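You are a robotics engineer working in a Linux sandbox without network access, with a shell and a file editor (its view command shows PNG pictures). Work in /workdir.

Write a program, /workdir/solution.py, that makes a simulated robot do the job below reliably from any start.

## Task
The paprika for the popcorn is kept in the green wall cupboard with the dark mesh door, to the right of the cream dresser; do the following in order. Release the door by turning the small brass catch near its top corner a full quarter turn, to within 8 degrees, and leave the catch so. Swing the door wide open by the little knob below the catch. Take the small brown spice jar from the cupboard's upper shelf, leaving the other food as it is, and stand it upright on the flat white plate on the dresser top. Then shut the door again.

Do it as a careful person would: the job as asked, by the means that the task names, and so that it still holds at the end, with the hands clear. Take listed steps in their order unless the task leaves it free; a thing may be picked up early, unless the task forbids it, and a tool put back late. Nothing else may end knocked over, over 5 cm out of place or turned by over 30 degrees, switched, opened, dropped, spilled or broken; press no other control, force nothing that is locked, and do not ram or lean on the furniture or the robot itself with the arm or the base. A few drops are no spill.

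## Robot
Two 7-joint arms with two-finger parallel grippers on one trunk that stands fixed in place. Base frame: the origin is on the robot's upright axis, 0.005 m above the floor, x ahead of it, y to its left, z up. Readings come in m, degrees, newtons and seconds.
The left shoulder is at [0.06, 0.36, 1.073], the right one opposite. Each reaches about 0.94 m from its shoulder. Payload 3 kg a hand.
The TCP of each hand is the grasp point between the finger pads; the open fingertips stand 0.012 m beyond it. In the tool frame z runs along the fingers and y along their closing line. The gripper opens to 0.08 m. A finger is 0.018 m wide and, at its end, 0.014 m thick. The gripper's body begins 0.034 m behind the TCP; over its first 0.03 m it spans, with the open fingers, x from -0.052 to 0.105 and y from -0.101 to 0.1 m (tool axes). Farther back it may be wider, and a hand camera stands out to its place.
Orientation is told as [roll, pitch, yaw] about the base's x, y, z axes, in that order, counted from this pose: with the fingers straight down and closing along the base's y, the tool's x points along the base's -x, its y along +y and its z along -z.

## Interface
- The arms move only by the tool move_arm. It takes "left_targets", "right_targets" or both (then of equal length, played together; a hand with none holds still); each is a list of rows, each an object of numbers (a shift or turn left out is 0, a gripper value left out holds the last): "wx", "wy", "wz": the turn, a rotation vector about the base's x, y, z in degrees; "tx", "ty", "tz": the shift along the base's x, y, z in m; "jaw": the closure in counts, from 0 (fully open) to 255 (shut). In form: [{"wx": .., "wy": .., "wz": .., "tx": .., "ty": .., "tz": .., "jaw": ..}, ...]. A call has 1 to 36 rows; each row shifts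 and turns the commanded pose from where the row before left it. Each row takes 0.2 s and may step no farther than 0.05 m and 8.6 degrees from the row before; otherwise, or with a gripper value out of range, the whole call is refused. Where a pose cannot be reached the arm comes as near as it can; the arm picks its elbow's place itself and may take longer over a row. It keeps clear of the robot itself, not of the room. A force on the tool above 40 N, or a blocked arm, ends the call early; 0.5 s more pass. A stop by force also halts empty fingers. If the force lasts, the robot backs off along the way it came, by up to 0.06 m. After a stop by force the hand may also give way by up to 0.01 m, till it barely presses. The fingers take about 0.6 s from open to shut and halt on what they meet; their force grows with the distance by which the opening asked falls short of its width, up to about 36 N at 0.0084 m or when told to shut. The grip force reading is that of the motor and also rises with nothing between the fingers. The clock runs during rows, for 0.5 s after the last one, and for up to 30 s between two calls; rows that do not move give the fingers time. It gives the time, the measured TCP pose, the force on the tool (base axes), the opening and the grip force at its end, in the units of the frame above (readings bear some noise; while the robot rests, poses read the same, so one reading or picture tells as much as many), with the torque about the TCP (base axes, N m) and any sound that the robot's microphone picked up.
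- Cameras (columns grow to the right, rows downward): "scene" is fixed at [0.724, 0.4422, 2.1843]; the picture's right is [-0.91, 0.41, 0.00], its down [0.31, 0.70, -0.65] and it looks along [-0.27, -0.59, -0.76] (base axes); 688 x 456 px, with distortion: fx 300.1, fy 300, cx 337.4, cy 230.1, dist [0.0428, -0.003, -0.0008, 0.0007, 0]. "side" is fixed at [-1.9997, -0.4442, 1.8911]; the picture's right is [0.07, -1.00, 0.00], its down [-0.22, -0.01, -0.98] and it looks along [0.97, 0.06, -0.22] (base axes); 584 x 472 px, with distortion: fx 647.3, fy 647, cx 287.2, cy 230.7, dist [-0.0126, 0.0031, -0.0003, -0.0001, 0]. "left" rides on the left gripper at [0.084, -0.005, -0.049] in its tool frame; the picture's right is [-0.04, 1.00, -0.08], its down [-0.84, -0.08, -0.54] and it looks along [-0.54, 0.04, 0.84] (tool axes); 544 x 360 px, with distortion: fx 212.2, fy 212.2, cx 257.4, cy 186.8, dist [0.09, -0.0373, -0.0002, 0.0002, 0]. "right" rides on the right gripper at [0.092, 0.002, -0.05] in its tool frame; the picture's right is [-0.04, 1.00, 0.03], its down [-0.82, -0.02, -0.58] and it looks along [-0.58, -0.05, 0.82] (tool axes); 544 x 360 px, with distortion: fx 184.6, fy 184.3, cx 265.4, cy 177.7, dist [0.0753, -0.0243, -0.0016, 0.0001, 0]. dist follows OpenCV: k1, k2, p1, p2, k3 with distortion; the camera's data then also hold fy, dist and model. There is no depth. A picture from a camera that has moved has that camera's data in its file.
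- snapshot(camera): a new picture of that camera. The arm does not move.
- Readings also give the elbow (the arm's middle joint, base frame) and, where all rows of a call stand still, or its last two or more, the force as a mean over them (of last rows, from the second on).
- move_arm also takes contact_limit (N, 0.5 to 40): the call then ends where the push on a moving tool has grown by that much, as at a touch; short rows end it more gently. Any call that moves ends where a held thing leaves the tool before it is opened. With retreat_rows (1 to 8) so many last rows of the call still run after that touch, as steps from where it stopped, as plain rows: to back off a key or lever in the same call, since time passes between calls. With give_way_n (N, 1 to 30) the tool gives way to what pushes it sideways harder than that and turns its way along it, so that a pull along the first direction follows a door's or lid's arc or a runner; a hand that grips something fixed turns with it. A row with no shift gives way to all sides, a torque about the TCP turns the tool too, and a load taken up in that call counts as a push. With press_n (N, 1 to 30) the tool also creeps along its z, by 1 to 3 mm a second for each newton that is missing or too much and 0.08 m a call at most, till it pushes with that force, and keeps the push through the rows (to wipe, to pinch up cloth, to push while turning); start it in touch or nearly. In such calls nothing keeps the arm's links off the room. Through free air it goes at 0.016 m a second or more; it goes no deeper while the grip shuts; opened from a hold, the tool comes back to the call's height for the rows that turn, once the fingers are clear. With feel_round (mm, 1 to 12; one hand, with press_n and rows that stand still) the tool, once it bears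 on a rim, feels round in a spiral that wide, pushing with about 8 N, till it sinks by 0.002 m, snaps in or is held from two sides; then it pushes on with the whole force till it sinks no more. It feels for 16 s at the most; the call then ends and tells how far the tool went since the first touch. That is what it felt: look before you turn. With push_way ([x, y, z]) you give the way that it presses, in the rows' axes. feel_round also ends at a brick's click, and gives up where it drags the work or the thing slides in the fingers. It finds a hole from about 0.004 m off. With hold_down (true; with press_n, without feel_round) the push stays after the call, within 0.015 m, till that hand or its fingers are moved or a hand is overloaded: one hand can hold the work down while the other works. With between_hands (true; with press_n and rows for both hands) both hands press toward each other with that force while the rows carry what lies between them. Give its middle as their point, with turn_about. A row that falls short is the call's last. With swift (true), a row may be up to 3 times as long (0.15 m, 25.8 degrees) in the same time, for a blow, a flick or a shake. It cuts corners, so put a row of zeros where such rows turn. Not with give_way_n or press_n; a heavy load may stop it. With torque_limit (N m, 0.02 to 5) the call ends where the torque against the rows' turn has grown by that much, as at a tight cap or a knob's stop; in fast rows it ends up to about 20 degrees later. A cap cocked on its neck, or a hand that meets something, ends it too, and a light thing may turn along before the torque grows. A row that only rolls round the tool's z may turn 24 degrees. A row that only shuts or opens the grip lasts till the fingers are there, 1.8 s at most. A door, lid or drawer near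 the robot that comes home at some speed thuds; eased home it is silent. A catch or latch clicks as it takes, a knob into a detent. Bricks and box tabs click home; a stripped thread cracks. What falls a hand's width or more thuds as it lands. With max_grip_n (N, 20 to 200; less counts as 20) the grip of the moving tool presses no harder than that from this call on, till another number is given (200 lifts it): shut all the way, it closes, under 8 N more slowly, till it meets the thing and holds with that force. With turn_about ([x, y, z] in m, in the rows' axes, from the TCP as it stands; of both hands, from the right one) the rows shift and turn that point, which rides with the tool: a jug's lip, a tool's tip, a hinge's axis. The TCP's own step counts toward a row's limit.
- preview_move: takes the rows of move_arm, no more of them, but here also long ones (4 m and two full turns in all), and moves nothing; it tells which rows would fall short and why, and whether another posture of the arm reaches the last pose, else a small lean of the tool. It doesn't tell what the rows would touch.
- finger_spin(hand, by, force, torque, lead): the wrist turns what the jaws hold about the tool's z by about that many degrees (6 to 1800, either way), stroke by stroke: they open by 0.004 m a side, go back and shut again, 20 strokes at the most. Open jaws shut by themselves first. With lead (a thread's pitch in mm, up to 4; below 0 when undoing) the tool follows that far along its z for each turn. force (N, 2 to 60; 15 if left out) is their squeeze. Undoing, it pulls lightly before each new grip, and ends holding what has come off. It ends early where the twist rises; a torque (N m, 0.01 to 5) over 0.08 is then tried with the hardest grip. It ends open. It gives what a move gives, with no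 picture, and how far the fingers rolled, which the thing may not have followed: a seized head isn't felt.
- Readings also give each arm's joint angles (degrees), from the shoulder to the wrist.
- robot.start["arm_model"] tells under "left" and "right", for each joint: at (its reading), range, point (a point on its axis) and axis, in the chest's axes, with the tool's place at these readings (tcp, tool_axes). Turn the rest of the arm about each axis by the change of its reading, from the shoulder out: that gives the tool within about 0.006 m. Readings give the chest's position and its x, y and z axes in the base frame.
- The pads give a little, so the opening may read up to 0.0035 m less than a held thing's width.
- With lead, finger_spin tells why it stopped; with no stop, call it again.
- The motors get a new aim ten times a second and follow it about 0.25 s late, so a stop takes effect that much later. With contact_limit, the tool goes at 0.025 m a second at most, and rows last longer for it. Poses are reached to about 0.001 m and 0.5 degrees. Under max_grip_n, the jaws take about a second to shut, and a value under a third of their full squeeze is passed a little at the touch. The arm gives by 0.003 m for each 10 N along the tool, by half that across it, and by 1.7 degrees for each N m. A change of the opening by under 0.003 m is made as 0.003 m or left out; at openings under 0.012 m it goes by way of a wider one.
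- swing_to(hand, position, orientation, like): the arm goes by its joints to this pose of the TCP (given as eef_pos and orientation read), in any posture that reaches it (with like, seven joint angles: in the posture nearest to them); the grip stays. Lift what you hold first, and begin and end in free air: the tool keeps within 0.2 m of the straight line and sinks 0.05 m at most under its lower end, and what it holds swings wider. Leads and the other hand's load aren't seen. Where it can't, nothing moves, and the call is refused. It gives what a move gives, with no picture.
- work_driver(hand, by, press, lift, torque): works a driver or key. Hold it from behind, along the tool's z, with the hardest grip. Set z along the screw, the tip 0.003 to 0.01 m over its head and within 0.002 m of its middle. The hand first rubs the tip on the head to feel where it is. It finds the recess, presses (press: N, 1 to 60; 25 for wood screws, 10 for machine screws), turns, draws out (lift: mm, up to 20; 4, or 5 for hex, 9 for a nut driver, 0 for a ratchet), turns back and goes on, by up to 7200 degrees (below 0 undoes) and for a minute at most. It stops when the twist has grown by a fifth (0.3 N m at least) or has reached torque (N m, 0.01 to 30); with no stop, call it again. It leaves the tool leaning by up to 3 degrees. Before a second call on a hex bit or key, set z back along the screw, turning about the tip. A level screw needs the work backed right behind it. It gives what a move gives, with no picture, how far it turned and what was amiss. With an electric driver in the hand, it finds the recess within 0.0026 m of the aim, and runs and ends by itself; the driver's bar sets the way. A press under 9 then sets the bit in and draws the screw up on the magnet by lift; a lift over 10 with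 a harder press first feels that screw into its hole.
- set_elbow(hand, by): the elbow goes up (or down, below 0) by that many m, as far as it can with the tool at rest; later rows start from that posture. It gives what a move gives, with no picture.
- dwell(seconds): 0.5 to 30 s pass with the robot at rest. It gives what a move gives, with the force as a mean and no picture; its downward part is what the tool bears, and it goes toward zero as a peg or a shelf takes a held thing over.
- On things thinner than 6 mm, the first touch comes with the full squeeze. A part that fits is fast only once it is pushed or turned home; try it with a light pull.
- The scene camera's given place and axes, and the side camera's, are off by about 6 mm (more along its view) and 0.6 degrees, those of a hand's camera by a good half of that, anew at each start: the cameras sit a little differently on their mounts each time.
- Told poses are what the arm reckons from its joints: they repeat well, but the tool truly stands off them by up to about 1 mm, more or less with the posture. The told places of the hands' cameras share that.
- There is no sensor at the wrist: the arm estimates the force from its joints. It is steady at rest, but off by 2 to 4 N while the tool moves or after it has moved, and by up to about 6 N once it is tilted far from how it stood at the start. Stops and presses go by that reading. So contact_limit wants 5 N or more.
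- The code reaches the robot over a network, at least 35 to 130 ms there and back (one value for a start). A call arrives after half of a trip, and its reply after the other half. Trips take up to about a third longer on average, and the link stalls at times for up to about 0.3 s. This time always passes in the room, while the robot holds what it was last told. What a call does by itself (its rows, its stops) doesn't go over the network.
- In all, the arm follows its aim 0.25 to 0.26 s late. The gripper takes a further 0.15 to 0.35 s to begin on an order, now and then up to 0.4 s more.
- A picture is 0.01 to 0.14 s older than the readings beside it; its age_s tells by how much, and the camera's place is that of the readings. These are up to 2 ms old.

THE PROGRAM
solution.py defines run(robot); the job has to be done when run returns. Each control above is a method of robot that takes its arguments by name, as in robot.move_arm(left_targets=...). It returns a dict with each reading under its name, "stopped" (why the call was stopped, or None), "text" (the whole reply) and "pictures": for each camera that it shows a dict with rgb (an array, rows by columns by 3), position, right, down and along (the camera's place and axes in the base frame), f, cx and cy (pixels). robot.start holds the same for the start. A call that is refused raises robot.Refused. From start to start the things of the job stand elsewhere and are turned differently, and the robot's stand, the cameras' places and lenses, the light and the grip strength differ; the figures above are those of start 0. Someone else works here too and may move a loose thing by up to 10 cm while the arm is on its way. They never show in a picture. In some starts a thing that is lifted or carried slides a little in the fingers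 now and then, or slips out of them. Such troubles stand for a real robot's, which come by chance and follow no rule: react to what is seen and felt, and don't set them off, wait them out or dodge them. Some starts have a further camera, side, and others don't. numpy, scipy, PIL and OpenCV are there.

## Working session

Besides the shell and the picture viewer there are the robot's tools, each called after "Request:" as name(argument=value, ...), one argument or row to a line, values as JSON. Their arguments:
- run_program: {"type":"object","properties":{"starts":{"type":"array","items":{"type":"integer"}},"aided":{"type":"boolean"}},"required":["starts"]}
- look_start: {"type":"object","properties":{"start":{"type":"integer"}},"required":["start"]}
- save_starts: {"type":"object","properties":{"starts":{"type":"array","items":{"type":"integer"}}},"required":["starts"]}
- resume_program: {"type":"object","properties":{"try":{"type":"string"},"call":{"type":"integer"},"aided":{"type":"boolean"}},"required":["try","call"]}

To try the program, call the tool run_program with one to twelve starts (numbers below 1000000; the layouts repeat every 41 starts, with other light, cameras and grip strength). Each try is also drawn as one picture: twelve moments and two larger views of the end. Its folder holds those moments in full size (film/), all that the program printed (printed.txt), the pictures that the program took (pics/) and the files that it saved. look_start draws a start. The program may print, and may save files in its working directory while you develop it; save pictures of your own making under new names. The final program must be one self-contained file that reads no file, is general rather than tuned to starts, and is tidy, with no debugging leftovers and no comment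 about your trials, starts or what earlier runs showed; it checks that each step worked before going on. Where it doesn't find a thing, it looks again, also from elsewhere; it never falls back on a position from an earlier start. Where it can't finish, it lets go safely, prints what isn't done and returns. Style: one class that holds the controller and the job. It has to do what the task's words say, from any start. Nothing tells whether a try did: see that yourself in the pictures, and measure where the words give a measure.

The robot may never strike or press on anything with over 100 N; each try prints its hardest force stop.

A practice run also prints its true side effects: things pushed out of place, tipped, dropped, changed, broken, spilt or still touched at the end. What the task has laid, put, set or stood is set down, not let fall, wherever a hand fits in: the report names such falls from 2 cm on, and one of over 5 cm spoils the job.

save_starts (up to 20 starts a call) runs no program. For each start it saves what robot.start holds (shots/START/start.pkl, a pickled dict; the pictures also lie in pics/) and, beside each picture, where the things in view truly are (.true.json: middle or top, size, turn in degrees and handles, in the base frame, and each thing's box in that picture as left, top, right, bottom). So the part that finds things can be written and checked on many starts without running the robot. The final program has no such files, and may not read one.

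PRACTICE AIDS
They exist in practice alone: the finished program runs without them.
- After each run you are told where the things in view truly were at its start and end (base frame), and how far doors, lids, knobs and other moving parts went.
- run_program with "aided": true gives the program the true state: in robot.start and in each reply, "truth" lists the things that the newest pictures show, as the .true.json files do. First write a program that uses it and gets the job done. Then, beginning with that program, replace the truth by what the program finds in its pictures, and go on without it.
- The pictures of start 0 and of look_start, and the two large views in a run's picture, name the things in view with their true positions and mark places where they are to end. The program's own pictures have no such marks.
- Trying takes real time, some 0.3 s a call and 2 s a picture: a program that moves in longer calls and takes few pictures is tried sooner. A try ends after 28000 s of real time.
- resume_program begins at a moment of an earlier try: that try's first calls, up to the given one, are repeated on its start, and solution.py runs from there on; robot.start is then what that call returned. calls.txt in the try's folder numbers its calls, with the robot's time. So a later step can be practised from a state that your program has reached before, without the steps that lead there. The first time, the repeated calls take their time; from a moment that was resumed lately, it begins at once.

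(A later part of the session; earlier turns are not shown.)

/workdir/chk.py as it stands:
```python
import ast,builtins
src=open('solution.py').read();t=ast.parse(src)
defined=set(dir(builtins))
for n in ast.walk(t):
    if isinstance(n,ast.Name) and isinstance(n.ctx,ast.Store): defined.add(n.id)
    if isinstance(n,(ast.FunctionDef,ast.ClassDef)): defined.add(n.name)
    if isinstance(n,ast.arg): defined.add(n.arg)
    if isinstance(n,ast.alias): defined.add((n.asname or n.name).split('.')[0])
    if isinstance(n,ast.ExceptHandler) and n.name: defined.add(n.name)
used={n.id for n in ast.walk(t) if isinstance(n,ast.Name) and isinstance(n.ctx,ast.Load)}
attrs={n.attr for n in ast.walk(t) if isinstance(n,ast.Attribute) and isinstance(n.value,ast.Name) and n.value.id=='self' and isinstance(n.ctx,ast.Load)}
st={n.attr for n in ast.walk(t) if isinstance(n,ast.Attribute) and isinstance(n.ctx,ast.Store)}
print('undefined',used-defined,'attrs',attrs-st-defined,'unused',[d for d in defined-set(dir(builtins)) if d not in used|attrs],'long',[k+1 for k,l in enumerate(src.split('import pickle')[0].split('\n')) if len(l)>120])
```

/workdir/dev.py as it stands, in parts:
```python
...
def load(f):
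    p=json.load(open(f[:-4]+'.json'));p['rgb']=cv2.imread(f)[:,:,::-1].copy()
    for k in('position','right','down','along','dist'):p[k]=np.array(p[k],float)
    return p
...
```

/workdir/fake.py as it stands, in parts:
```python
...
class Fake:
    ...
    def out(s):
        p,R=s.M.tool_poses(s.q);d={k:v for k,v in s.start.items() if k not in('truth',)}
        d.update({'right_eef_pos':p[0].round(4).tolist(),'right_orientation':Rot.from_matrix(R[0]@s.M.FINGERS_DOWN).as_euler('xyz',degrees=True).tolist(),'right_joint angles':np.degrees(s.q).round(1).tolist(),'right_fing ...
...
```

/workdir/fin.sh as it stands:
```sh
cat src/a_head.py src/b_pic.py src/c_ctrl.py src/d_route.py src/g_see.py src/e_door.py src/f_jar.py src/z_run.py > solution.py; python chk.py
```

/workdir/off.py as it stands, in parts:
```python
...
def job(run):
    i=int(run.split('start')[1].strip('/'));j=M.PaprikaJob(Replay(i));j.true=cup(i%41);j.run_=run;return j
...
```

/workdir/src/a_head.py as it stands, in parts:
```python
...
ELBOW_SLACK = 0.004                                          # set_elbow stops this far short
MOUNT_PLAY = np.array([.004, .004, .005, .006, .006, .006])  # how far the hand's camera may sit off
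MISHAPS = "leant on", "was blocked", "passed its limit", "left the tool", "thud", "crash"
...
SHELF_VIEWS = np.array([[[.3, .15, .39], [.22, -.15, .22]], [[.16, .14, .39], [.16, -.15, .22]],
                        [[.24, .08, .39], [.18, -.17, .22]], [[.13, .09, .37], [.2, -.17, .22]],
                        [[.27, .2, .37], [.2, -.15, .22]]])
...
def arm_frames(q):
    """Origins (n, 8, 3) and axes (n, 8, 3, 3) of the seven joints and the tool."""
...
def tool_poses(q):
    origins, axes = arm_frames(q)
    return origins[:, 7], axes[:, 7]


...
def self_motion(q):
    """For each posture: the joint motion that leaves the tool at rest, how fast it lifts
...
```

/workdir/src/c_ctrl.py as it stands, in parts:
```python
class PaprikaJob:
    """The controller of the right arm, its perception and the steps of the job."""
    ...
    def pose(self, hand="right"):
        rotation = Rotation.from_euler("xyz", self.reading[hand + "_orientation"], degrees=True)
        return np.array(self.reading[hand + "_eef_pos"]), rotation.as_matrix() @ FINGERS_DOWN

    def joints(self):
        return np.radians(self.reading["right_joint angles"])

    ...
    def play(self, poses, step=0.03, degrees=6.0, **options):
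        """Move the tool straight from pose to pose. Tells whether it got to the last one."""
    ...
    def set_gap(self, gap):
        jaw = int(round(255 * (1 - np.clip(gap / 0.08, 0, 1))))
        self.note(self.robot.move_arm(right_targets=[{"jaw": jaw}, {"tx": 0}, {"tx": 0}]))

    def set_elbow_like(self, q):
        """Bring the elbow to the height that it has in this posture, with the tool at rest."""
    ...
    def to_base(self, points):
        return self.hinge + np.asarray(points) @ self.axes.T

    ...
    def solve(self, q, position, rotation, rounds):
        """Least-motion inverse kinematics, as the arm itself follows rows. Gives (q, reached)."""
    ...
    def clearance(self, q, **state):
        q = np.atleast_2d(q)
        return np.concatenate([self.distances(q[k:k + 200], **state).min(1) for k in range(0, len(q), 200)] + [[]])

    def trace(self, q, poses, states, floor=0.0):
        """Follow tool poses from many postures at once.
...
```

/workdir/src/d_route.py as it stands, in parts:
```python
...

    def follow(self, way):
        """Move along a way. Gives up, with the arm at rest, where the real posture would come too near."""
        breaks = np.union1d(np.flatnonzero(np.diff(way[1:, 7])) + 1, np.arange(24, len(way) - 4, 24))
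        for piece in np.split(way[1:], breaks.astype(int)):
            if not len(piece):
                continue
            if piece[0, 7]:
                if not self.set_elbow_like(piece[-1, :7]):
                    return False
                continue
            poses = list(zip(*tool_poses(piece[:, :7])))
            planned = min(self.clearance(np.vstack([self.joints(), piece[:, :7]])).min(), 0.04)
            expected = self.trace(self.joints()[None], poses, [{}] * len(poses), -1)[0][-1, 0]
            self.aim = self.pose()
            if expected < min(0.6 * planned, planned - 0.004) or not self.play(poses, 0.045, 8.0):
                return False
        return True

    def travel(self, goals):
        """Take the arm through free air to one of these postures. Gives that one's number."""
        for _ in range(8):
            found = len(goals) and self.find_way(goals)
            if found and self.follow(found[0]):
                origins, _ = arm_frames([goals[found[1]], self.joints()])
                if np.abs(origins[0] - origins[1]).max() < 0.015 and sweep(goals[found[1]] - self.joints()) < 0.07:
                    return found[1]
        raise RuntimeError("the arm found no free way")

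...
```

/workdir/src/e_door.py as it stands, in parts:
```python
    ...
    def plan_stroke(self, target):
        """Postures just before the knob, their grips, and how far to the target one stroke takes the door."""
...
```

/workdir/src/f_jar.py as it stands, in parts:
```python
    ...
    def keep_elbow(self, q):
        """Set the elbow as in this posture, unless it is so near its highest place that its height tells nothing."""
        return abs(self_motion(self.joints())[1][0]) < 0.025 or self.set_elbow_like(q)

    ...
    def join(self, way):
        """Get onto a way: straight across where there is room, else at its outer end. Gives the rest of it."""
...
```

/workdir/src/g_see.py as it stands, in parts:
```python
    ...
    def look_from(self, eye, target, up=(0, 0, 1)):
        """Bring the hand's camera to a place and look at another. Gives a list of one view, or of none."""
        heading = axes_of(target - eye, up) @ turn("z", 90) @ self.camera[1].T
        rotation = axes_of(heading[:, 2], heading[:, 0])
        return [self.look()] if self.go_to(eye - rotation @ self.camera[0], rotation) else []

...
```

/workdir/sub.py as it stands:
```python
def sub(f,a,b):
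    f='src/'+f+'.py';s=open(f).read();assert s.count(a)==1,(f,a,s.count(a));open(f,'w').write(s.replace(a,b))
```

```bash
cd /workdir && export OMP_NUM_THREADS=1 && python - <<'E'
from off import *
np.set_printoptions(precision=3,suppress=True,linewidth=220)
R=np.load('/tmp/drift.npy');R=R[R[:,2]>14]
for lo,hi in((0,.03),(.03,.04),(.04,.05),(.05,.07),(.07,.1),(.1,1)):
    m=(R[:,4]>=lo)&(R[:,4]<hi);print(lo,hi,m.sum(),np.percentile(R[m,0],[50,90,99,100]) if m.any() else '')
for r in R[np.argsort(-R[:,0])[:12]]: print(r[:6],r[6:13],r[13:20],r[20:])
print(self_motion(np.radians([20.7, 20.3, -23.4, 148.7, -15.4, 138.6, 87.7]))[2])
E
cat fake.py | head -70; ls -t t*.py st*.py
```

```text
0 0.03 64 [0.002 0.006 0.054 0.128]
0.03 0.04 94 [0.002 0.006 0.014 0.017]
0.04 0.05 91 [0.002 0.005 0.015 0.019]
0.05 0.07 202 [0.002 0.005 0.008 0.01 ]
0.07 0.1 403 [0.002 0.004 0.018 0.028]
0.1 1 2154 [0.002 0.004 0.016 0.027]
[ 0.128  0.063 51.4    5.     0.021 25.   ] [ -28.   13.   67.   90. -113.  114. -120.] [-71. -16.  62.  80. -17. 102. -73.] [-22.  32.  54.  -3. -31.  15.  19.]
[ 0.028  0.074 15.427  3.     0.082  6.   ] [  -5.   80. -144.   59.   36.   92. -138.] [   1.   83. -149.   63.   33.   95. -138.] [  6.  -4.   9.   1. -11.  -3.   5.]
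[ 0.027  0.044 15.104  2.     0.165  4.   ] [  -6.   82. -141.   91.   86.   74. -181.] [  -2.   84. -144.   93.   85.   74. -179.] [ 5. -4.  4.  0. -6. -5.  1.]
[ 0.026  0.053 16.385  2.     0.184 25.   ] [-144.  -79.   63.  110.   83.   43.   35.] [-141.  -79.   61.  112.   45.   20. -104.] [  3.   4.   1.   1. -10.  -4.   7.]
[ 0.025  0.053 15.215  1.     0.178 25.   ] [-148.  -79.   66.  108.   87.   39.   41.] [-147.  -81.   61.  106.   43.   25.  -97.] [ 3.  4.  2.  1. -9. -3.  6.]
[ 0.024  0.054 28.6    4.     0.153 25.   ] [  98.    1.  -20.  145.   54.   42. -170.] [  69.   34.  -56.  143.   22.   94. -151.] [ 4.  4. -4. -0.  2.  1. -3.]
[ 0.023  0.075 16.3    1.     0.191 10.   ] [-148.  -82.   66.  110.   95.   40.   36.] [-127.  -80.   59.  127.  105.   46.   15.] [ 2.  4.  1. -0. -1. -4. -2.]
[ 0.023  0.063 15.2    3.     0.137  5.   ] [  20.   78. -149.   79.   72.   97. -156.] [  17.   80. -148.   81.   73.   92. -151.] [ 5. -3.  5.  0. -6. -4.  1.]
[ 0.023  0.052 14.371  3.     0.145  5.   ] [   6.   77. -147.   89.   84.   84. -173.] [  15.   78. -150.   81.   85.   89. -173.] [ 5. -3.  5.  0. -6. -5.  1.]
[ 0.021  0.078 15.192  2.     0.216 10.   ] [-126.  -82.   63.  129.  142.   43.   23.] [-107.  -84.   52.  147.  139.   61.   17.] [ 2.  3. -0. -0. -1. -2. -3.]
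[ 0.021  0.082 16.104  3.     0.115  4.   ] [   7.   82. -148.   71.   50.   86. -120.] [  14.   80. -148.   74.   53.   90. -122.] [ 5. -3.  5.  1. -7. -4.  2.]
[ 0.02   0.084 16.5    2.     0.112  4.   ] [   4.   82. -145.   71.   49.   81. -114.] [   9.   81. -146.   71.   48.   84. -119.] [ 4. -3.  5.  1. -7. -3.  2.]
[0.204]
"""Kinematic stand-in for the robot, for offline checks of the planner."""
import pickle,json,numpy as np
from scipy.spatial.transform import Rotation as Rot
class Fake:
    class Refused(Exception): pass
    def __init__(s,M,i):
        s.M=M;s.start=pickle.load(open(f'shots/{i}/start.pkl','rb'));s.start['truth']=json.load(open(f'shots/{i}/pics/000_scene.true.json'))['things']
        s.q=np.radians(s.start['right_joint angles']);s.g=.08;s.t=0;s.low,s.high=np.radians(s.start['arm_model']['right']['range']).T;s.width=lambda:.008 if s.g<.04 else .024 if s.g<.057 else .04;s.Q=[s.q]
    def out(s):
        p,R=s.M.tool_poses(s.q);d={k:v for k,v in s.start.items() if k not in('truth',)}
        d.update({'right_eef_pos':p[0].round(4).tolist(),'right_orientation':Rot.from_matrix(R[0]@s.M.FINGERS_DOWN).as_euler('xyz',degrees=True).tolist(),'right_joint angles':np.degrees(s.q).round(1).tolist(),'right_finger_gap':s.g,'time_s':round(s.t,1),'text':'time_s','right_elbow':s.M.arm_frames(s.q)[0][0,3].tolist()});return d
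    def move_arm(s,right_targets,**k):
        p,R=s.M.tool_poses(s.q)
        for r in right_targets:
            d=np.array([r.get(c,0) for c in('tx','ty','tz')]);w=np.array([r.get(c,0) for c in('wx','wy','wz')]);assert np.linalg.norm(d)<=.05 and np.linalg.norm(w)<=8.6
            for _ in range(2):
                p=p+d/2;R=Rot.from_rotvec(w/2,degrees=True).as_matrix()@R;s.q=s.M.PaprikaJob.solve(s,s.q,p,R,4)[0][0];s.Q.append(s.q)
            if 'jaw' in r: s.g=round(.08*(1-r['jaw']/255),4) if r['jaw']<255 else s.width()
            s.t+=.2
        s.t+=.6;return s.out()
    def swing_to(s,like,**k):
        s.Q+=list(np.linspace(s.q,np.radians(like),12));s.q=np.radians(like);s.t+=2;return s.out()
    def snapshot(s,camera): return dict(pictures={camera:s.start['pictures'][camera]})
    def dwell(s,**k): return s.out()
    def set_elbow(s,hand,by):
        M=s.M;p,R=M.tool_poses(s.q);z=M.arm_frames(s.q)[0][0,3,2]+by
        for k in range(300):
            d=z-M.arm_frames(s.q)[0][0,3,2];n,l,_=M.self_motion(s.q)
            if abs(d)<.005 or abs(l[0])<.004: break
            s.q=M.PaprikaJob.solve(s,s.q+.015*n[0]*np.sign(l[0]*d),p,R,2)[0][0];s.Q.append(s.q)
        s.t+=1.5;return s.out()
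st7.py
st6.py
t1.py
st5.py
st4.py
t2.py
st3.py
st1.py
st2.py
tab2.py
tab.py
```

```bash
cd /workdir && export OMP_NUM_THREADS=1 OPENBLAS_NUM_THREADS=1 && python - <<'E'
s=open('src/d_route.py').read();a=s.index('    def follow(');b=s.index('    def travel(')
s=s[:a]+'''    def row_room(self, poses):
        """The least clearance that the arm, as it really stands, would have along these tool poses."""
        return self.trace(self.joints()[None], poses, [{}] * len(poses), -1)[0][-1, 0]

    def elbow_room(self, q):
        """The least clearance while the elbow swings to its height in this posture.

        Near its highest or lowest place the elbow might swing either way, which counts as no room.
        """
        swing, height = [self.joints()], arm_frames(q)[0][0, 3, 2]
        for _ in range(100):
            (idle,), (lift,), _ = self_motion(swing[-1])
            rest = height - arm_frames(swing[-1])[0][0, 3, 2]
            if abs(rest) < 0.0015:
                return self.clearance(swing).min()
            if abs(lift) < LEAST_LIFT:
                break
            swing.append(self.solve(swing[-1] + idle * np.clip(rest / lift, -0.08, 0.08), *self.pose(), 2)[0][0])
        return -1

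    def follow(self, way):
        """Move along a way. Gives up, with the arm at rest, where the real posture would come too near.

        The posture strays most by a singularity, so it is checked just after each one too.
        """
        singular = self_motion(way[:, :7])[2] < 0.05
        breaks = np.flatnonzero((way[1:-1, 7] != way[2:, 7]) | singular[:-2] & ~singular[1:-1]) + 1
        for stretch in np.split(way[1:], breaks):
            for piece in np.array_split(stretch, len(stretch) // 16 + 1) if len(stretch) else []:
                planned = min(self.clearance(np.vstack([self.joints(), piece[:, :7]])).min(), 0.04)
                needed, poses = min(0.6 * planned, planned - 0.004), list(zip(*tool_poses(piece[:, :7])))
                self.aim = self.pose()
                if piece[0, 7]:
                    moved = self.elbow_room(piece[-1, :7]) > needed and self.set_elbow_like(piece[-1, :7])
                else:
                    moved = self.row_room(poses) > needed and self.play(poses, 0.045, 8.0)
                if not moved:
                    return False
        return True

'''+s[b:]
s=s.replace('''        for _ in range(8):
            found = len(goals)''','''        for _ in range(12):
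            found = len(goals)''')
open('src/d_route.py','w').write(s)
from sub import sub
sub('f_jar','expected = self.trace(self.joints()[None], poses, [{}] * len(poses), -1)[0][-1, 0]\n            if expected < min(0.002, room[first:end].min() - 0.002) or not','needed = min(0.002, room[first:end].min() - 0.002)\n            if self.row_room(poses) < needed or not')
sub('f_jar','''        """Set the elbow as in this posture, unless it is so near its highest place that its height tells nothing."""
        return abs(self_motion(self.joints())[1][0]) < 0.025 or self.set_elbow_like(q)''','''        """Set the elbow as in this posture, unless it is so near its highest place that its height tells nothing."""
        return abs(self_motion(self.joints())[1][0]) < LEAST_LIFT or self.set_elbow_like(q)''')
sub('a_head','MOUNT_PLAY =','LEAST_LIFT = 0.025                                           # m of rise for each rad, for set_elbow to be sure\nMOUNT_PLAY =')
E
sh fin.sh; cat > q29.py <<'E'
from lay import *
from fake import Fake
j=job('start25');j.hinge,j.axes=j.true;j.door=105
F=Fake(M,25);F.q=np.radians([20.7, 20.3, -23.4, 148.7, -15.4, 138.6, 87.7]);j.reading=F.out()
print('lean case',j.elbow_room(np.radians([ 59.,35.,-54.,150.,-17.,133.,65.])),j.elbow_room(np.radians([0.,19.,-5.,148.,-14.,140.,95.])))
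for i in map(int,sys.argv[1:]):
    F=Fake(M,i);j=M.PaprikaJob(F);j.hinge,j.axes=cup(i);j.door=105;log=[];f=j.follow;e=j.elbow_room
    def fo(w): r=f(w);log.append('F' if r else 'x');return r
    def er(q): r=e(q);log.append('%.0f'%(r*1000));return r
    j.follow,j.elbow_room=fo,er
    j.set_gap(.055);q,_,_=j.plan_stroke(0);F.q=q[0];j.reading=F.out();j.aim=j.pose();F.Q=[F.q]
    j.look_from(*j.to_base(SHELF_VIEWS[0]));j.travel(q)
    print(i,' '.join(log),j.clearance(np.array(F.Q)).min().round(4),round(F.t))
E
(python q29.py 25 20 21 23 24 1 > o1.txt 2>&1 & python q29.py 26 27 28 0 2 4 > o2.txt 2>&1; wait); cat o1.txt o2.txt
```

```text
undefined set() attrs set() unused ['_', '__init__', 'run'] long []
lean case -1 -1
25 47 52 F 59 46 56 F 0.0301 54
20 49 64 77 F 63 43 F 0.0358 46
21 80 F F 0.0357 43
23 54 F 59 64 F 0.0255 53
24 45 F 49 F 0.0214 46
1 55 F F 0.0338 32
lean case -1 -1
26 F 58 F 0.0357 44
27 F 83 54 F 0.028 37
28 68 F 53 F 0.0346 80
0 67 F 51 F 0.0315 45
2 79 53 53 F 47 56 F 0.0245 54
4 53 81 F 49 49 60 F 0.0342 64
```

Request:
run_program(
  starts=[31,32,33,34,35,36,37,38,39,40],
)

```text
start 31: the program ran to its end; ended at 490 s after 179 calls; force stops 0; side effects: none; picture: runs/039_start31/film.png
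truly, at the start (base frame, m): meat safe catch middle [0.515, -0.86, 1.491], turned to -0.0 degrees (shut 0.0, open 90.0); meat safe door middle [0.318, -0.86, 1.41], turned to 0.0 degrees (shut 0.0, open 105.0); spice jar middle [0.172, -0.924, 1.458], turned 100.0 degrees; enamel plate middle [0.601, -0.055, 0.861], turned 173.0 degrees; grater crank middle [0.69, 0.387, 0.938], turned to 0.0 degrees (shut 0.0, open 360.0); lard pot middle [0.947, 0.405, 1.428], turned -96.0 degrees; lard pot lid middle [0.947, 0.405, 1.444], turned -96.0 degrees; cheese wheel middle [0.238, -1.055, 1.241], turned -145.0 degrees; dry salami middle [0.424, -0.963, 1.44], turned 179.0 degrees; ham sandwich middle [0.42, -0.987, 1.224]; sunflower oil bottle middle [0.954, 0.279, 1.547], turned -96.0 degrees
truly, at the end (base frame, m): meat safe catch middle [0.53, -0.861, 1.506], turned to 90.0 degrees (shut 0.0, open 90.0); meat safe door middle [0.318, -0.86, 1.41], turned to -0.0 degrees (shut 0.0, open 105.0); spice jar middle [0.606, -0.045, 0.894], turned -138.0 degrees; enamel plate middle [0.601, -0.055, 0.861], turned 173.0 degrees; dry salami middle [0.424, -0.963, 1.44], turned 179.0 degrees; grater crank middle [0.69, 0.387, 0.938], turned to 0.0 degrees (shut 0.0, open 360.0); lard pot middle [0.947, 0.405, 1.428], turned -96.0 degrees; lard pot lid middle [0.947, 0.405, 1.444], turned -96.0 degrees; dry salami middle [0.389, -1.047, 1.44], turned 174.0 degrees; ham sandwich middle [0.42, -0.987, 1.224]; napkin ring drawer middle [0.839, -0.63, 1.307], slid to 0.0 (shut 0.0, open 0.122); tea ball drawer middle [0.827, -0.742, 1.307], slid to 0.0 (shut 0.0, open 0.122); sunflower oil bottle middle [0.954, 0.279, 1.547], turned -96.0 degrees
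truly, parts that move: meat safe catch turns from 0 (shut) to 90 (open) degrees: -0 at the start, -0 to 90 on the way, 90 at the end; meat safe door turns from 0 (shut) to 105 (open) degrees: 0 at the start, 0 to 105 on the way, -0 at the end; grater crank turns from 0 (shut) to 360 (open) degrees: 0 at the start, 0 to 0 on the way, 0 at the end; egg cup drawer slides from 0 (shut) to 122 (open) mm: 0 at the start, 0 to 0 on the way, 0 at the end; cake candle drawer slides from 0 (shut) to 122 (open) mm: 0 at the start, 0 to 0 on the way, 0 at the end; dial scale pan slides from 0 (shut) to 30 (open) mm: 0 at the start, 0 to 0 on the way, 0 at the end; napkin ring drawer slides from 0 (shut) to 122 (open) mm: 0 at the start, 0 to 0 on the way, 0 at the end; toothpick drawer slides from 0 (shut) to 122 (open) mm: 0 at the start, 0 to 0 on the way, 0 at the end

start 32: the program ran to its end; ended at 374 s after 139 calls; force stops 0; side effects: none; picture: runs/039_start32/film.png
truly, at the start (base frame, m): meat safe catch middle [0.617, -0.821, 1.493], turned to -0.0 degrees (shut 0.0, open 90.0); meat safe door middle [0.42, -0.835, 1.412], turned to 0.0 degrees (shut 0.0, open 105.0); spice jar middle [0.36, -1.017, 1.463], turned 3.0 degrees; enamel plate middle [0.67, 0.056, 0.863], turned -2.0 degrees; grater crank middle [0.703, 0.435, 0.94], turned to 0.0 degrees (shut 0.0, open 360.0); cheese wheel middle [0.327, -1.022, 1.247], turned -163.0 degrees; lard pot middle [0.959, 0.472, 1.43], turned -92.0 degrees; lard pot lid middle [0.959, 0.472, 1.446], turned -92.0 degrees
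truly, at the end (base frame, m): meat safe catch middle [0.632, -0.821, 1.508], turned to 90.0 degrees (shut 0.0, open 90.0); meat safe door middle [0.42, -0.835, 1.412], turned to -0.0 degrees (shut 0.0, open 105.0); spice jar middle [0.285, -1.048, 1.463], turned 2.0 degrees; enamel plate middle [0.67, 0.056, 0.863], turned -2.0 degrees; dry salami middle [0.508, -0.906, 1.442], turned 172.0 degrees; grater crank middle [0.703, 0.435, 0.94], turned to 0.0 degrees (shut 0.0, open 360.0); dry salami middle [0.505, -1.009, 1.442], turned 178.0 degrees; napkin ring drawer middle [0.924, -0.569, 1.309], slid to 0.0 (shut 0.0, open 0.122); tea ball drawer middle [0.92, -0.681, 1.309], slid to 0.0 (shut 0.0, open 0.122); ham sandwich middle [0.531, -0.955, 1.226]; lard pot middle [0.959, 0.472, 1.43], turned -92.0 degrees; lard pot lid middle [0.959, 0.472, 1.446], turned -92.0 degrees; egg cup drawer middle [0.927, -0.456, 1.309], slid to 0.0 (shut 0.0, open 0.122)
truly, parts that move: meat safe catch turns from 0 (shut) to 90 (open) degrees: -0 at the start, -0 to 90 on the way, 90 at the end; meat safe door turns from 0 (shut) to 105 (open) degrees: 0 at the start, 0 to 105 on the way, -0 at the end; grater crank turns from 0 (shut) to 360 (open) degrees: 0 at the start, 0 to 0 on the way, 0 at the end; dial scale pan slides from 0 (shut) to 30 (open) mm: 0 at the start, 0 to 0 on the way, 0 at the end; napkin ring drawer slides from 0 (shut) to 122 (open) mm: 0 at the start, 0 to 0 on the way, 0 at the end; egg cup drawer slides from 0 (shut) to 122 (open) mm: 0 at the start, 0 to 0 on the way, 0 at the end; tea ball drawer slides from 0 (shut) to 122 (open) mm: 0 at the start, 0 to 0 on the way, 0 at the end; calendar weekday dial turns from 0 (shut) to 270 (open) degrees: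 64.1 at the start, 64.1 to 64.1 on the way, 64.1 at the end
Not done: stand the jar on the plate (the arm can't reach the jar without touching the cupboard).

start 33: the program ran to its end; ended at 287 s after 101 calls; force stops 0; side effects: none; picture: runs/039_start33/film.png
truly, at the start (base frame, m): meat safe catch middle [0.525, -0.835, 1.49], turned to -0.0 degrees (shut 0.0, open 90.0); meat safe door middle [0.328, -0.834, 1.41], turned to 0.0 degrees (shut 0.0, open 105.0); spice jar middle [0.427, -0.883, 1.456], turned 43.0 degrees; enamel plate middle [0.646, 0.035, 0.86], turned -6.0 degrees; cheese wheel middle [0.26, -1.021, 1.245], turned 169.0 degrees; grater crank middle [0.71, 0.41, 0.938], turned to 0.0 degrees (shut 0.0, open 360.0); lard pot middle [0.967, 0.426, 1.428], turned -96.0 degrees; ham sandwich middle [0.428, -0.962, 1.223]; lard pot lid middle [0.967, 0.426, 1.443], turned -96.0 degrees; dry salami middle [0.43, -0.952, 1.439], turned 167.0 degrees
truly, at the end (base frame, m): meat safe catch middle [0.54, -0.837, 1.506], turned to 90.0 degrees (shut 0.0, open 90.0); meat safe door middle [0.328, -0.834, 1.41], turned to -0.0 degrees (shut 0.0, open 105.0); spice jar middle [0.427, -0.883, 1.456], turned 43.0 degrees; enamel plate middle [0.646, 0.035, 0.86], turned -6.0 degrees; dry salami middle [0.43, -0.952, 1.439], turned 167.0 degrees; grater crank middle [0.71, 0.41, 0.938], turned to 0.0 degrees (shut 0.0, open 360.0); dry salami middle [0.397, -1.021, 1.439], turned 173.0 degrees; ham sandwich middle [0.428, -0.962, 1.223]; lard pot middle [0.967, 0.426, 1.428], turned -96.0 degrees; lard pot lid middle [0.967, 0.426, 1.443], turned -96.0 degrees; napkin ring drawer middle [0.851, -0.608, 1.306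], slid to 0.0 (shut 0.0, open 0.122); tea ball drawer middle [0.838, -0.72, 1.306], slid to 0.0 (shut 0.0, open 0.122)
truly, parts that move: meat safe catch turns from 0 (shut) to 90 (open) degrees: -0 at the start, -0 to 90 on the way, 90 at the end; meat safe door turns from 0 (shut) to 105 (open) degrees: 0 at the start, 0 to 100.8 on the way, -0 at the end; grater crank turns from 0 (shut) to 360 (open) degrees: 0 at the start, 0 to 0 on the way, 0 at the end; dial scale pan slides from 0 (shut) to 30 (open) mm: 0 at the start, 0 to 0 on the way, 0 at the end; egg cup drawer slides from 0 (shut) to 122 (open) mm: 0 at the start, 0 to 0 on the way, 0 at the end; cake candle drawer slides from 0 (shut) to 122 (open) mm: 0 at the start, 0 to 0 on the way, 0 at the end; napkin ring drawer slides from 0 (shut) to 122 (open) mm: 0 at the start, 0 to 0 on the way, 0 at the end; tea ball drawer slides from 0 (shut) to 122 (open) mm: 0 at the start, 0 to 0 on the way, 0 at the end
Not done: stand the jar on the plate (the arm found no free way).

start 34: the program ran to its end; ended at 407 s after 158 calls; force stops 0; side effects: none; picture: runs/039_start34/film.png
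truly, at the start (base frame, m): meat safe catch middle [0.732, -0.73, 1.5], turned to -0.0 degrees (shut 0.0, open 90.0); meat safe door middle [0.539, -0.769, 1.42], turned to 0.0 degrees (shut 0.0, open 105.0); spice jar middle [0.464, -0.837, 1.465], turned 77.0 degrees; enamel plate middle [0.672, 0.146, 0.87], turned 5.0 degrees; cheese wheel middle [0.454, -0.897, 1.254], turned -162.0 degrees; grater crank middle [0.657, 0.527, 0.948], turned to 0.0 degrees (shut 0.0, open 360.0); sandwich press lid middle [0.014, -0.803, 0.943], turned to -0.0 degrees (shut 0.0, open 100.0); left shutter middle [0.073, -0.965, 1.65], turned to 166.0 degrees (shut 0.0, open 170.0); lard pot middle [0.906, 0.595, 1.438], turned -85.0 degrees; dry salami middle [0.591, -0.838, 1.45], turned -144.0 degrees; lard pot lid middle [0.906, 0.595, 1.453], turned -85.0 degrees; sunflower oil bottle middle [0.937, 0.473, 1.557], turned -85.0 degrees; mould drawer middle [0.951, 0.121, 1.316], slid to 0.0 (shut 0.0, open 0.122)
truly, at the end (base frame, m): meat safe catch middle [0.747, -0.729, 1.516], turned to 90.0 degrees (shut 0.0, open 90.0); meat safe door middle [0.539, -0.769, 1.42], turned to -0.0 degrees (shut 0.0, open 105.0); spice jar middle [0.671, 0.149, 0.901], turned -171.0 degrees; enamel plate middle [0.672, 0.146, 0.87], turned 5.0 degrees; dry salami middle [0.591, -0.838, 1.45], turned -144.0 degrees; dry salami middle [0.654, -0.887, 1.45], turned -154.0 degrees; grater crank middle [0.657, 0.527, 0.948], turned to 0.0 degrees (shut 0.0, open 360.0); ham sandwich middle [0.664, -0.874, 1.233]; napkin ring drawer middle [1.004, -0.441, 1.316], slid to 0.0 (shut 0.0, open 0.122); tea ball drawer middle [1.015, -0.553, 1.316], slid to 0.0 (shut 0.0, open 0.122);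 lard pot middle [0.906, 0.595, 1.438], turned -85.0 degrees; lard pot lid middle [0.906, 0.595, 1.453], turned -85.0 degrees; sunflower oil bottle middle [0.937, 0.473, 1.557], turned -85.0 degrees; mould drawer middle [0.951, 0.121, 1.316], slid to 0.0 (shut 0.0, open 0.122); egg cup drawer middle [0.993, -0.328, 1.316], slid to 0.0 (shut 0.0, open 0.122)
truly, parts that move: meat safe catch turns from 0 (shut) to 90 (open) degrees: -0 at the start, -0 to 90 on the way, 90 at the end; meat safe door turns from 0 (shut) to 105 (open) degrees: 0 at the start, 0 to 105 on the way, -0 at the end; grater crank turns from 0 (shut) to 360 (open) degrees: 0 at the start, 0 to 0 on the way, 0 at the end; sandwich press lid turns from 0 (shut) to 100 (open) degrees: -0 at the start, -0 to -0 on the way, -0 at the end; left shutter turns from 0 (shut) to 170 (open) degrees: 166 at the start, 166 to 166 on the way, 166 at the end; mould drawer slides from 0 (shut) to 122 (open) mm: 0 at the start, 0 to 0 on the way, 0 at the end; piping drawer slides from 0 (shut) to 122 (open) mm: 0 at the start, 0 to 0 on the way, 0 at the end; toothpick drawer slides from 0 (shut) to 122 (open) mm: 0 at the start, 0 to 0 on the way, 0 at the end

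start 35: the program ran to its end; ended at 500 s after 213 calls; force stops 0; side effects: none; picture: runs/039_start35/film.png
truly, at the start (base frame, m): meat safe catch middle [0.598, -0.795, 1.491], turned to -0.0 degrees (shut 0.0, open 90.0); meat safe door middle [0.402, -0.804, 1.411], turned to 0.0 degrees (shut 0.0, open 105.0); spice jar middle [0.256, -0.866, 1.461], turned 68.0 degrees; enamel plate middle [0.636, 0.028, 0.861], turned -84.0 degrees; cheese wheel middle [0.304, -0.987, 1.242], turned -153.0 degrees; grater crank middle [0.716, 0.458, 0.939], turned to 0.0 degrees (shut 0.0, open 360.0); dry salami middle [0.497, -0.865, 1.44], turned 157.0 degrees; lard pot middle [0.973, 0.488, 1.429], turned -93.0 degrees; lard pot lid middle [0.973, 0.488, 1.444], turned -93.0 degrees
truly, at the end (base frame, m): meat safe catch middle [0.614, -0.796, 1.507], turned to 90.0 degrees (shut 0.0, open 90.0); meat safe door middle [0.402, -0.804, 1.411], turned to 0.0 degrees (shut 0.0, open 105.0); spice jar middle [0.632, 0.026, 0.897], turned 136.0 degrees; enamel plate middle [0.636, 0.028, 0.861], turned -84.0 degrees; dry salami middle [0.497, -0.865, 1.44], turned 157.0 degrees; dry salami middle [0.489, -0.954, 1.44], turned 171.0 degrees; grater crank middle [0.716, 0.458, 0.939], turned to 0.0 degrees (shut 0.0, open 360.0); ham sandwich middle [0.509, -0.927, 1.224]; tea ball drawer middle [0.905, -0.663, 1.307], slid to 0.0 (shut 0.0, open 0.122); lard pot middle [0.973, 0.488, 1.429], turned -93.0 degrees; lard pot lid middle [0.973, 0.488, 1.444], turned -93.0 degrees; dry salami middle [0.485, -1.065, 1.44], turned 178.0 degrees
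truly, parts that move: meat safe catch turns from 0 (shut) to 90 (open) degrees: -0 at the start, -0 to 90 on the way, 90 at the end; meat safe door turns from 0 (shut) to 105 (open) degrees: 0 at the start, 0 to 100.4 on the way, 0 at the end; grater crank turns from 0 (shut) to 360 (open) degrees: 0 at the start, 0 to 0 on the way, 0 at the end; dial scale pan slides from 0 (shut) to 30 (open) mm: 0 at the start, 0 to 0 on the way, 0 at the end; toothpick drawer slides from 0 (shut) to 122 (open) mm: 0 at the start, 0 to 0 on the way, 0 at the end; napkin ring drawer slides from 0 (shut) to 122 (open) mm: 0 at the start, 0 to 0 on the way, 0 at the end; tea ball drawer slides from 0 (shut) to 122 (open) mm: 0 at the start, 0 to 0 on the way, 0 at the end; calendar weekday dial turns from 0 (shut) to 270 (open) degrees: 114.1 at the start, 114.1 to 114.1 on the way, 114.1 at the end

start 36: the program ran to its end; ended at 514 s after 209 calls; force stops 0; side effects: none; picture: runs/039_start36/film.png
truly, at the start (base frame, m): meat safe catch middle [0.659, -0.767, 1.499], turned to -0.0 degrees (shut 0.0, open 90.0); meat safe door middle [0.462, -0.782, 1.419], turned to 0.0 degrees (shut 0.0, open 105.0); spice jar middle [0.325, -0.903, 1.467], turned -22.0 degrees; enamel plate middle [0.682, 0.054, 0.869], turned 175.0 degrees; dial scale pan middle [0.786, -0.463, 1.057], slid to 0.0 (shut 0.0, open 0.03); enamel mug middle [0.903, -0.303, 1.439], turned 171.0 degrees; grater crank middle [0.74, 0.489, 0.947], turned to 0.0 degrees (shut 0.0, open 360.0); napkin ring drawer middle [0.964, -0.514, 1.315], slid to 0.0 (shut 0.0, open 0.122); dial scale middle [0.787, -0.463, 0.939], turned -92.0 degrees; toothpick drawer middle [0.975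, -0.175, 1.315], slid to 0.0 (shut 0.0, open 0.122)
truly, at the end (base frame, m): meat safe catch middle [0.674, -0.768, 1.514], turned to 90.0 degrees (shut 0.0, open 90.0); meat safe door middle [0.462, -0.782, 1.419], turned to -0.0 degrees (shut 0.0, open 105.0); spice jar middle [0.677, 0.057, 0.903], turned 93.0 degrees; enamel plate middle [0.682, 0.054, 0.869], turned 175.0 degrees; dry salami middle [0.569, -0.869, 1.448], turned -176.0 degrees; grater crank middle [0.74, 0.489, 0.947], turned to 0.0 degrees (shut 0.0, open 360.0); ham sandwich middle [0.573, -0.902, 1.232]; dry salami middle [0.547, -0.963, 1.448], turned 178.0 degrees; napkin ring drawer middle [0.964, -0.514, 1.315], slid to 0.0 (shut 0.0, open 0.122); enamel mug middle [0.903, -0.303, 1.439], turned 171.0 degrees; tea ball drawer middle [0.961, -0.627, 1.315], slid to 0.0 (shut 0.0, open 0.122)
truly, parts that move: meat safe catch turns from 0 (shut) to 90 (open) degrees: -0 at the start, -0 to 90 on the way, 90 at the end; meat safe door turns from 0 (shut) to 105 (open) degrees: 0 at the start, 0 to 105 on the way, -0 at the end; dial scale pan slides from 0 (shut) to 30 (open) mm: 0 at the start, 0 to 0 on the way, 0 at the end; grater crank turns from 0 (shut) to 360 (open) degrees: 0 at the start, 0 to 0 on the way, 0 at the end; napkin ring drawer slides from 0 (shut) to 122 (open) mm: 0 at the start, 0 to 0 on the way, 0 at the end; toothpick drawer slides from 0 (shut) to 122 (open) mm: 0 at the start, 0 to 0 on the way, 0 at the end; tea ball drawer slides from 0 (shut) to 122 (open) mm: 0 at the start, 0 to 0 on the way, 0 at the end; calendar weekday dial turns from 0 (shut) to 270 (open) degrees: 2.7 at the start, 2.7 to 2.7 on the way, 2.7 at the end
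At 145 s: the right forearm leant on something, up to 11 N
At 145 s: stopped (right hand): the arm was blocked; the commanded pose is now the measured one
At 346 s: the right upper arm leant on something, up to 5 N
At 348 s: the right upper arm leant on something, up to 5 N

start 37: the program ran to its end; ended at 283 s after 123 calls; force stops 0; side effects: none; picture: runs/039_start37/film.png
truly, at the start (base frame, m): meat safe catch middle [0.695, -0.714, 1.492], turned to -0.0 degrees (shut 0.0, open 90.0); meat safe door middle [0.501, -0.748, 1.411], turned to 0.0 degrees (shut 0.0, open 105.0); spice jar middle [0.52, -0.783, 1.461], turned -57.0 degrees; enamel plate middle [0.657, 0.164, 0.862], turned 4.0 degrees; cheese wheel middle [0.437, -0.875, 1.246], turned -123.0 degrees; grater crank middle [0.651, 0.544, 0.939], turned to 0.0 degrees (shut 0.0, open 360.0); mould drawer middle [0.935, 0.132, 1.308], slid to 0.0 (shut 0.0, open 0.122); lard pot middle [0.902, 0.607, 1.429], turned -86.0 degrees; sandwich press lid middle [-0.024, -0.769, 0.935], turned to -0.0 degrees (shut 0.0, open 100.0); lard pot lid middle [0.902, 0.607, 1.445], turned -86.0 degrees; sunflower oil bottle middle [0.93, 0.484, 1.548], turned -86.0 degrees; enamel mug middle [0.905, 0.101, 1.432], turned -136.0 degrees; left shutter middle [0.017, -0.906, 1.642], turned to 158.6 degrees (shut 0.0, open 170.0)
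truly, at the end (base frame, m): meat safe catch middle [0.71, -0.713, 1.507], turned to 90.0 degrees (shut 0.0, open 90.0); meat safe door middle [0.501, -0.748, 1.411], turned to -0.0 degrees (shut 0.0, open 105.0); spice jar middle [0.654, 0.16, 0.897], turned 37.0 degrees; enamel plate middle [0.657, 0.164, 0.862], turned 4.0 degrees; dry salami middle [0.579, -0.839, 1.44], turned -168.0 degrees; dry salami middle [0.589, -0.914, 1.44], turned -170.0 degrees; ham sandwich middle [0.624, -0.856, 1.225]; napkin ring drawer middle [0.974, -0.431, 1.308], slid to 0.0 (shut 0.0, open 0.122); grater crank middle [0.651, 0.544, 0.939], turned to 0.0 degrees (shut 0.0, open 360.0); tea ball drawer middle [0.982, -0.544, 1.308], slid to 0.0 (shut 0.0, open 0.122); mould drawer middle [0.935, 0.132, 1.308], slid to 0.0 (shut 0.0, open 0.122); lard pot middle [0.902, 0.607, 1.429], turned -86.0 degrees; lard pot lid middle [0.902, 0.607, 1.445], turned -86.0 degrees; sunflower oil bottle middle [0.93, 0.484, 1.548], turned -86.0 degrees; enamel mug middle [0.905, 0.101, 1.432], turned -136.0 degrees; cheese wheel middle [0.437, -0.875, 1.246], turned -123.0 degrees
truly, parts that move: meat safe catch turns from 0 (shut) to 90 (open) degrees: -0 at the start, -0 to 90 on the way, 90 at the end; meat safe door turns from 0 (shut) to 105 (open) degrees: 0 at the start, 0 to 105 on the way, -0 at the end; grater crank turns from 0 (shut) to 360 (open) degrees: 0 at the start, 0 to 0 on the way, 0 at the end; mould drawer slides from 0 (shut) to 122 (open) mm: 0 at the start, 0 to 0 on the way, 0 at the end; sandwich press lid turns from 0 (shut) to 100 (open) degrees: -0 at the start, -0 to -0 on the way, -0 at the end; left shutter turns from 0 (shut) to 170 (open) degrees: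 158.6 at the start, 158.6 to 158.6 on the way, 158.6 at the end; napkin ring drawer slides from 0 (shut) to 122 (open) mm: 0 at the start, 0 to 0 on the way, 0 at the end; tea ball drawer slides from 0 (shut) to 122 (open) mm: 0 at the start, 0 to 0 on the way, 0 at the end

start 38: the program ran to its end; ended at 410 s after 157 calls; force stops 0; side effects: none; picture: runs/039_start38/film.png
truly, at the start (base frame, m): meat safe catch middle [0.619, -0.783, 1.5], turned to -0.0 degrees (shut 0.0, open 90.0); meat safe door middle [0.424, -0.808, 1.42], turned to 0.0 degrees (shut 0.0, open 105.0); enamel plate middle [0.624, 0.095, 0.87], turned 1.0 degrees; grater crank middle [0.637, 0.475, 0.948], turned to 0.0 degrees (shut 0.0, open 360.0); cheese wheel middle [0.4, -0.977, 1.253], turned 138.0 degrees; sunflower oil bottle middle [0.913, 0.401, 1.557], turned -89.0 degrees
truly, at the end (base frame, m): meat safe catch middle [0.635, -0.783, 1.515], turned to 90.0 degrees (shut 0.0, open 90.0); meat safe door middle [0.424, -0.808, 1.42], turned to -0.0 degrees (shut 0.0, open 105.0); spice jar middle [0.617, 0.105, 0.904], turned -96.0 degrees; enamel plate middle [0.624, 0.095, 0.87], turned 1.0 degrees; dry salami middle [0.544, -0.886, 1.448], turned -160.0 degrees; grater crank middle [0.637, 0.475, 0.948], turned to 0.0 degrees (shut 0.0, open 360.0); dry salami middle [0.518, -0.984, 1.448], turned -179.0 degrees; ham sandwich middle [0.541, -0.922, 1.233]; sunflower oil bottle middle [0.913, 0.401, 1.557], turned -89.0 degrees; napkin ring drawer middle [0.912, -0.515, 1.316], slid to 0.0 (shut 0.0, open 0.122); tea ball drawer middle [0.915, -0.628, 1.316], slid to 0.0 (shut 0.0, open 0.122)
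truly, parts that move: meat safe catch turns from 0 (shut) to 90 (open) degrees: -0 at the start, -0 to 90 on the way, 90 at the end; meat safe door turns from 0 (shut) to 105 (open) degrees: 0 at the start, 0 to 105 on the way, -0 at the end; grater crank turns from 0 (shut) to 360 (open) degrees: 0 at the start, 0 to 0 on the way, 0 at the end; dial scale pan slides from 0 (shut) to 30 (open) mm: 0 at the start, 0 to 0 on the way, 0 at the end; napkin ring drawer slides from 0 (shut) to 122 (open) mm: 0 at the start, 0 to 0 on the way, 0 at the end; egg cup drawer slides from 0 (shut) to 122 (open) mm: 0 at the start, 0 to 0 on the way, 0 at the end; tea ball drawer slides from 0 (shut) to 122 (open) mm: 0 at the start, 0 to 0 on the way, 0 at the end; calendar weekday dial turns from 0 (shut) to 270 (open) degrees: 126.2 at the start, 126.2 to 126.2 on the way, 126.2 at the end

start 39: the program ran to its end; ended at 330 s after 130 calls; force stops 0; side effects: none; picture: runs/039_start39/film.png
truly, at the start (base frame, m): meat safe catch middle [0.655, -0.781, 1.494], turned to -0.0 degrees (shut 0.0, open 90.0); meat safe door middle [0.459, -0.798, 1.414], turned to 0.0 degrees (shut 0.0, open 105.0); spice jar middle [0.306, -0.937, 1.462], turned 46.0 degrees; enamel plate middle [0.698, 0.096, 0.864], turned -1.0 degrees; cheese wheel middle [0.351, -0.905, 1.248], turned 137.0 degrees; grater crank middle [0.728, 0.476, 0.942], turned to 0.0 degrees (shut 0.0, open 360.0); sandwich press lid middle [-0.067, -0.77, 0.937], turned to -0.0 degrees (shut 0.0, open 100.0)
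truly, at the end (base frame, m): meat safe catch middle [0.67, -0.782, 1.509], turned to 90.0 degrees (shut 0.0, open 90.0); meat safe door middle [0.459, -0.798, 1.414], turned to -0.0 degrees (shut 0.0, open 105.0); spice jar middle [0.306, -0.937, 1.462], turned 46.0 degrees; enamel plate middle [0.698, 0.096, 0.864], turned -1.0 degrees; dry salami middle [0.536, -0.877, 1.444], turned -162.0 degrees; ham sandwich middle [0.571, -0.916, 1.227]; dry salami middle [0.546, -0.978, 1.444], turned 179.0 degrees; grater crank middle [0.728, 0.476, 0.942], turned to 0.0 degrees (shut 0.0, open 360.0); napkin ring drawer middle [0.959, -0.526, 1.31], slid to 0.0 (shut 0.0, open 0.122); tea ball drawer middle [0.957, -0.638, 1.31], slid to 0.0 (shut 0.0, open 0.122); cheese wheel middle [0.351, -0.905, 1.248], turned 137.0 degrees
truly, parts that move: meat safe catch turns from 0 (shut) to 90 (open) degrees: -0 at the start, -0 to 90 on the way, 90 at the end; meat safe door turns from 0 (shut) to 105 (open) degrees: 0 at the start, 0 to 105 on the way, -0 at the end; grater crank turns from 0 (shut) to 360 (open) degrees: 0 at the start, 0 to 0 on the way, 0 at the end; sandwich press lid turns from 0 (shut) to 100 (open) degrees: -0 at the start, -0 to -0 on the way, -0 at the end; tea ball drawer slides from 0 (shut) to 122 (open) mm: 0 at the start, 0 to 0 on the way, 0 at the end; napkin ring drawer slides from 0 (shut) to 122 (open) mm: 0 at the start, 0 to 0 on the way, 0 at the end; calendar weekday dial turns from 0 (shut) to 270 (open) degrees: 84 at the start, 84 to 84 on the way, 84 at the end; calendar month dial turns from 0 (shut) to 308 (open) degrees: 291.1 at the start, 291.1 to 291.1 on the way, 291.1 at the end
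Not done: stand the jar on the plate (the arm can't reach the jar without touching the cupboard).

start 40: the program ran to its end; ended at 397 s after 148 calls; force stops 0; side effects: none; picture: runs/039_start40/film.png
truly, at the start (base frame, m): meat safe catch middle [0.56, -0.839, 1.502], turned to -0.0 degrees (shut 0.0, open 90.0); meat safe door middle [0.364, -0.852, 1.421], turned to 0.0 degrees (shut 0.0, open 105.0); spice jar middle [0.213, -0.902, 1.467], turned 91.0 degrees; enamel plate middle [0.617, 0.037, 0.872], turned -2.0 degrees; grater crank middle [0.653, 0.416, 0.949], turned to 0.0 degrees (shut 0.0, open 360.0); lard pot middle [0.908, 0.452, 1.439], turned -92.0 degrees; lard pot lid middle [0.908, 0.452, 1.454], turned -92.0 degrees; cheese wheel middle [0.314, -1.024, 1.253], turned -147.0 degrees; sunflower oil bottle middle [0.923, 0.326, 1.558], turned -92.0 degrees; dry salami middle [0.475, -0.924, 1.45], turned 176.0 degrees
truly, at the end (base frame, m): meat safe catch middle [0.576, -0.84, 1.517], turned to 90.0 degrees (shut 0.0, open 90.0); meat safe door middle [0.364, -0.852, 1.421], turned to 0.0 degrees (shut 0.0, open 105.0); spice jar middle [0.614, -0.029, 0.903], turned -149.0 degrees; enamel plate middle [0.614, -0.04, 0.872], turned -3.0 degrees; dry salami middle [0.475, -0.924, 1.45], turned 176.0 degrees; grater crank middle [0.653, 0.416, 0.949], turned to 0.0 degrees (shut 0.0, open 360.0); lard pot middle [0.908, 0.452, 1.439], turned -92.0 degrees; lard pot lid middle [0.908, 0.452, 1.454], turned -92.0 degrees; dry salami middle [0.447, -1.027, 1.45], turned 178.0 degrees; ham sandwich middle [0.474, -0.973, 1.235]; sunflower oil bottle middle [0.923, 0.326, 1.558], turned -92.0 degrees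; napkin ring drawer middle [0.868, -0.588, 1.318], slid to 0.0 (shut 0.0, open 0.122); tea ball drawer middle [0.864, -0.701, 1.318], slid to 0.0 (shut 0.0, open 0.122)
truly, parts that move: meat safe catch turns from 0 (shut) to 90 (open) degrees: -0 at the start, -0 to 90 on the way, 90 at the end; meat safe door turns from 0 (shut) to 105 (open) degrees: 0 at the start, 0 to 105 on the way, 0 at the end; grater crank turns from 0 (shut) to 360 (open) degrees: 0 at the start, 0 to 0 on the way, 0 at the end; dial scale pan slides from 0 (shut) to 30 (open) mm: 0 at the start, 0 to 0 on the way, 0 at the end; egg cup drawer slides from 0 (shut) to 122 (open) mm: 0 at the start, 0 to 0 on the way, 0 at the end; cake candle drawer slides from 0 (shut) to 122 (open) mm: 0 at the start, 0 to 0 on the way, 0 at the end; biscuit drawer slides from 0 (shut) to 119 (open) mm: 0 at the start, 0 to 0 on the way, 0 at the end; napkin ring drawer slides from 0 (shut) to 122 (open) mm: 0 at the start, 0 to 0 on the way, 0 at the end
```

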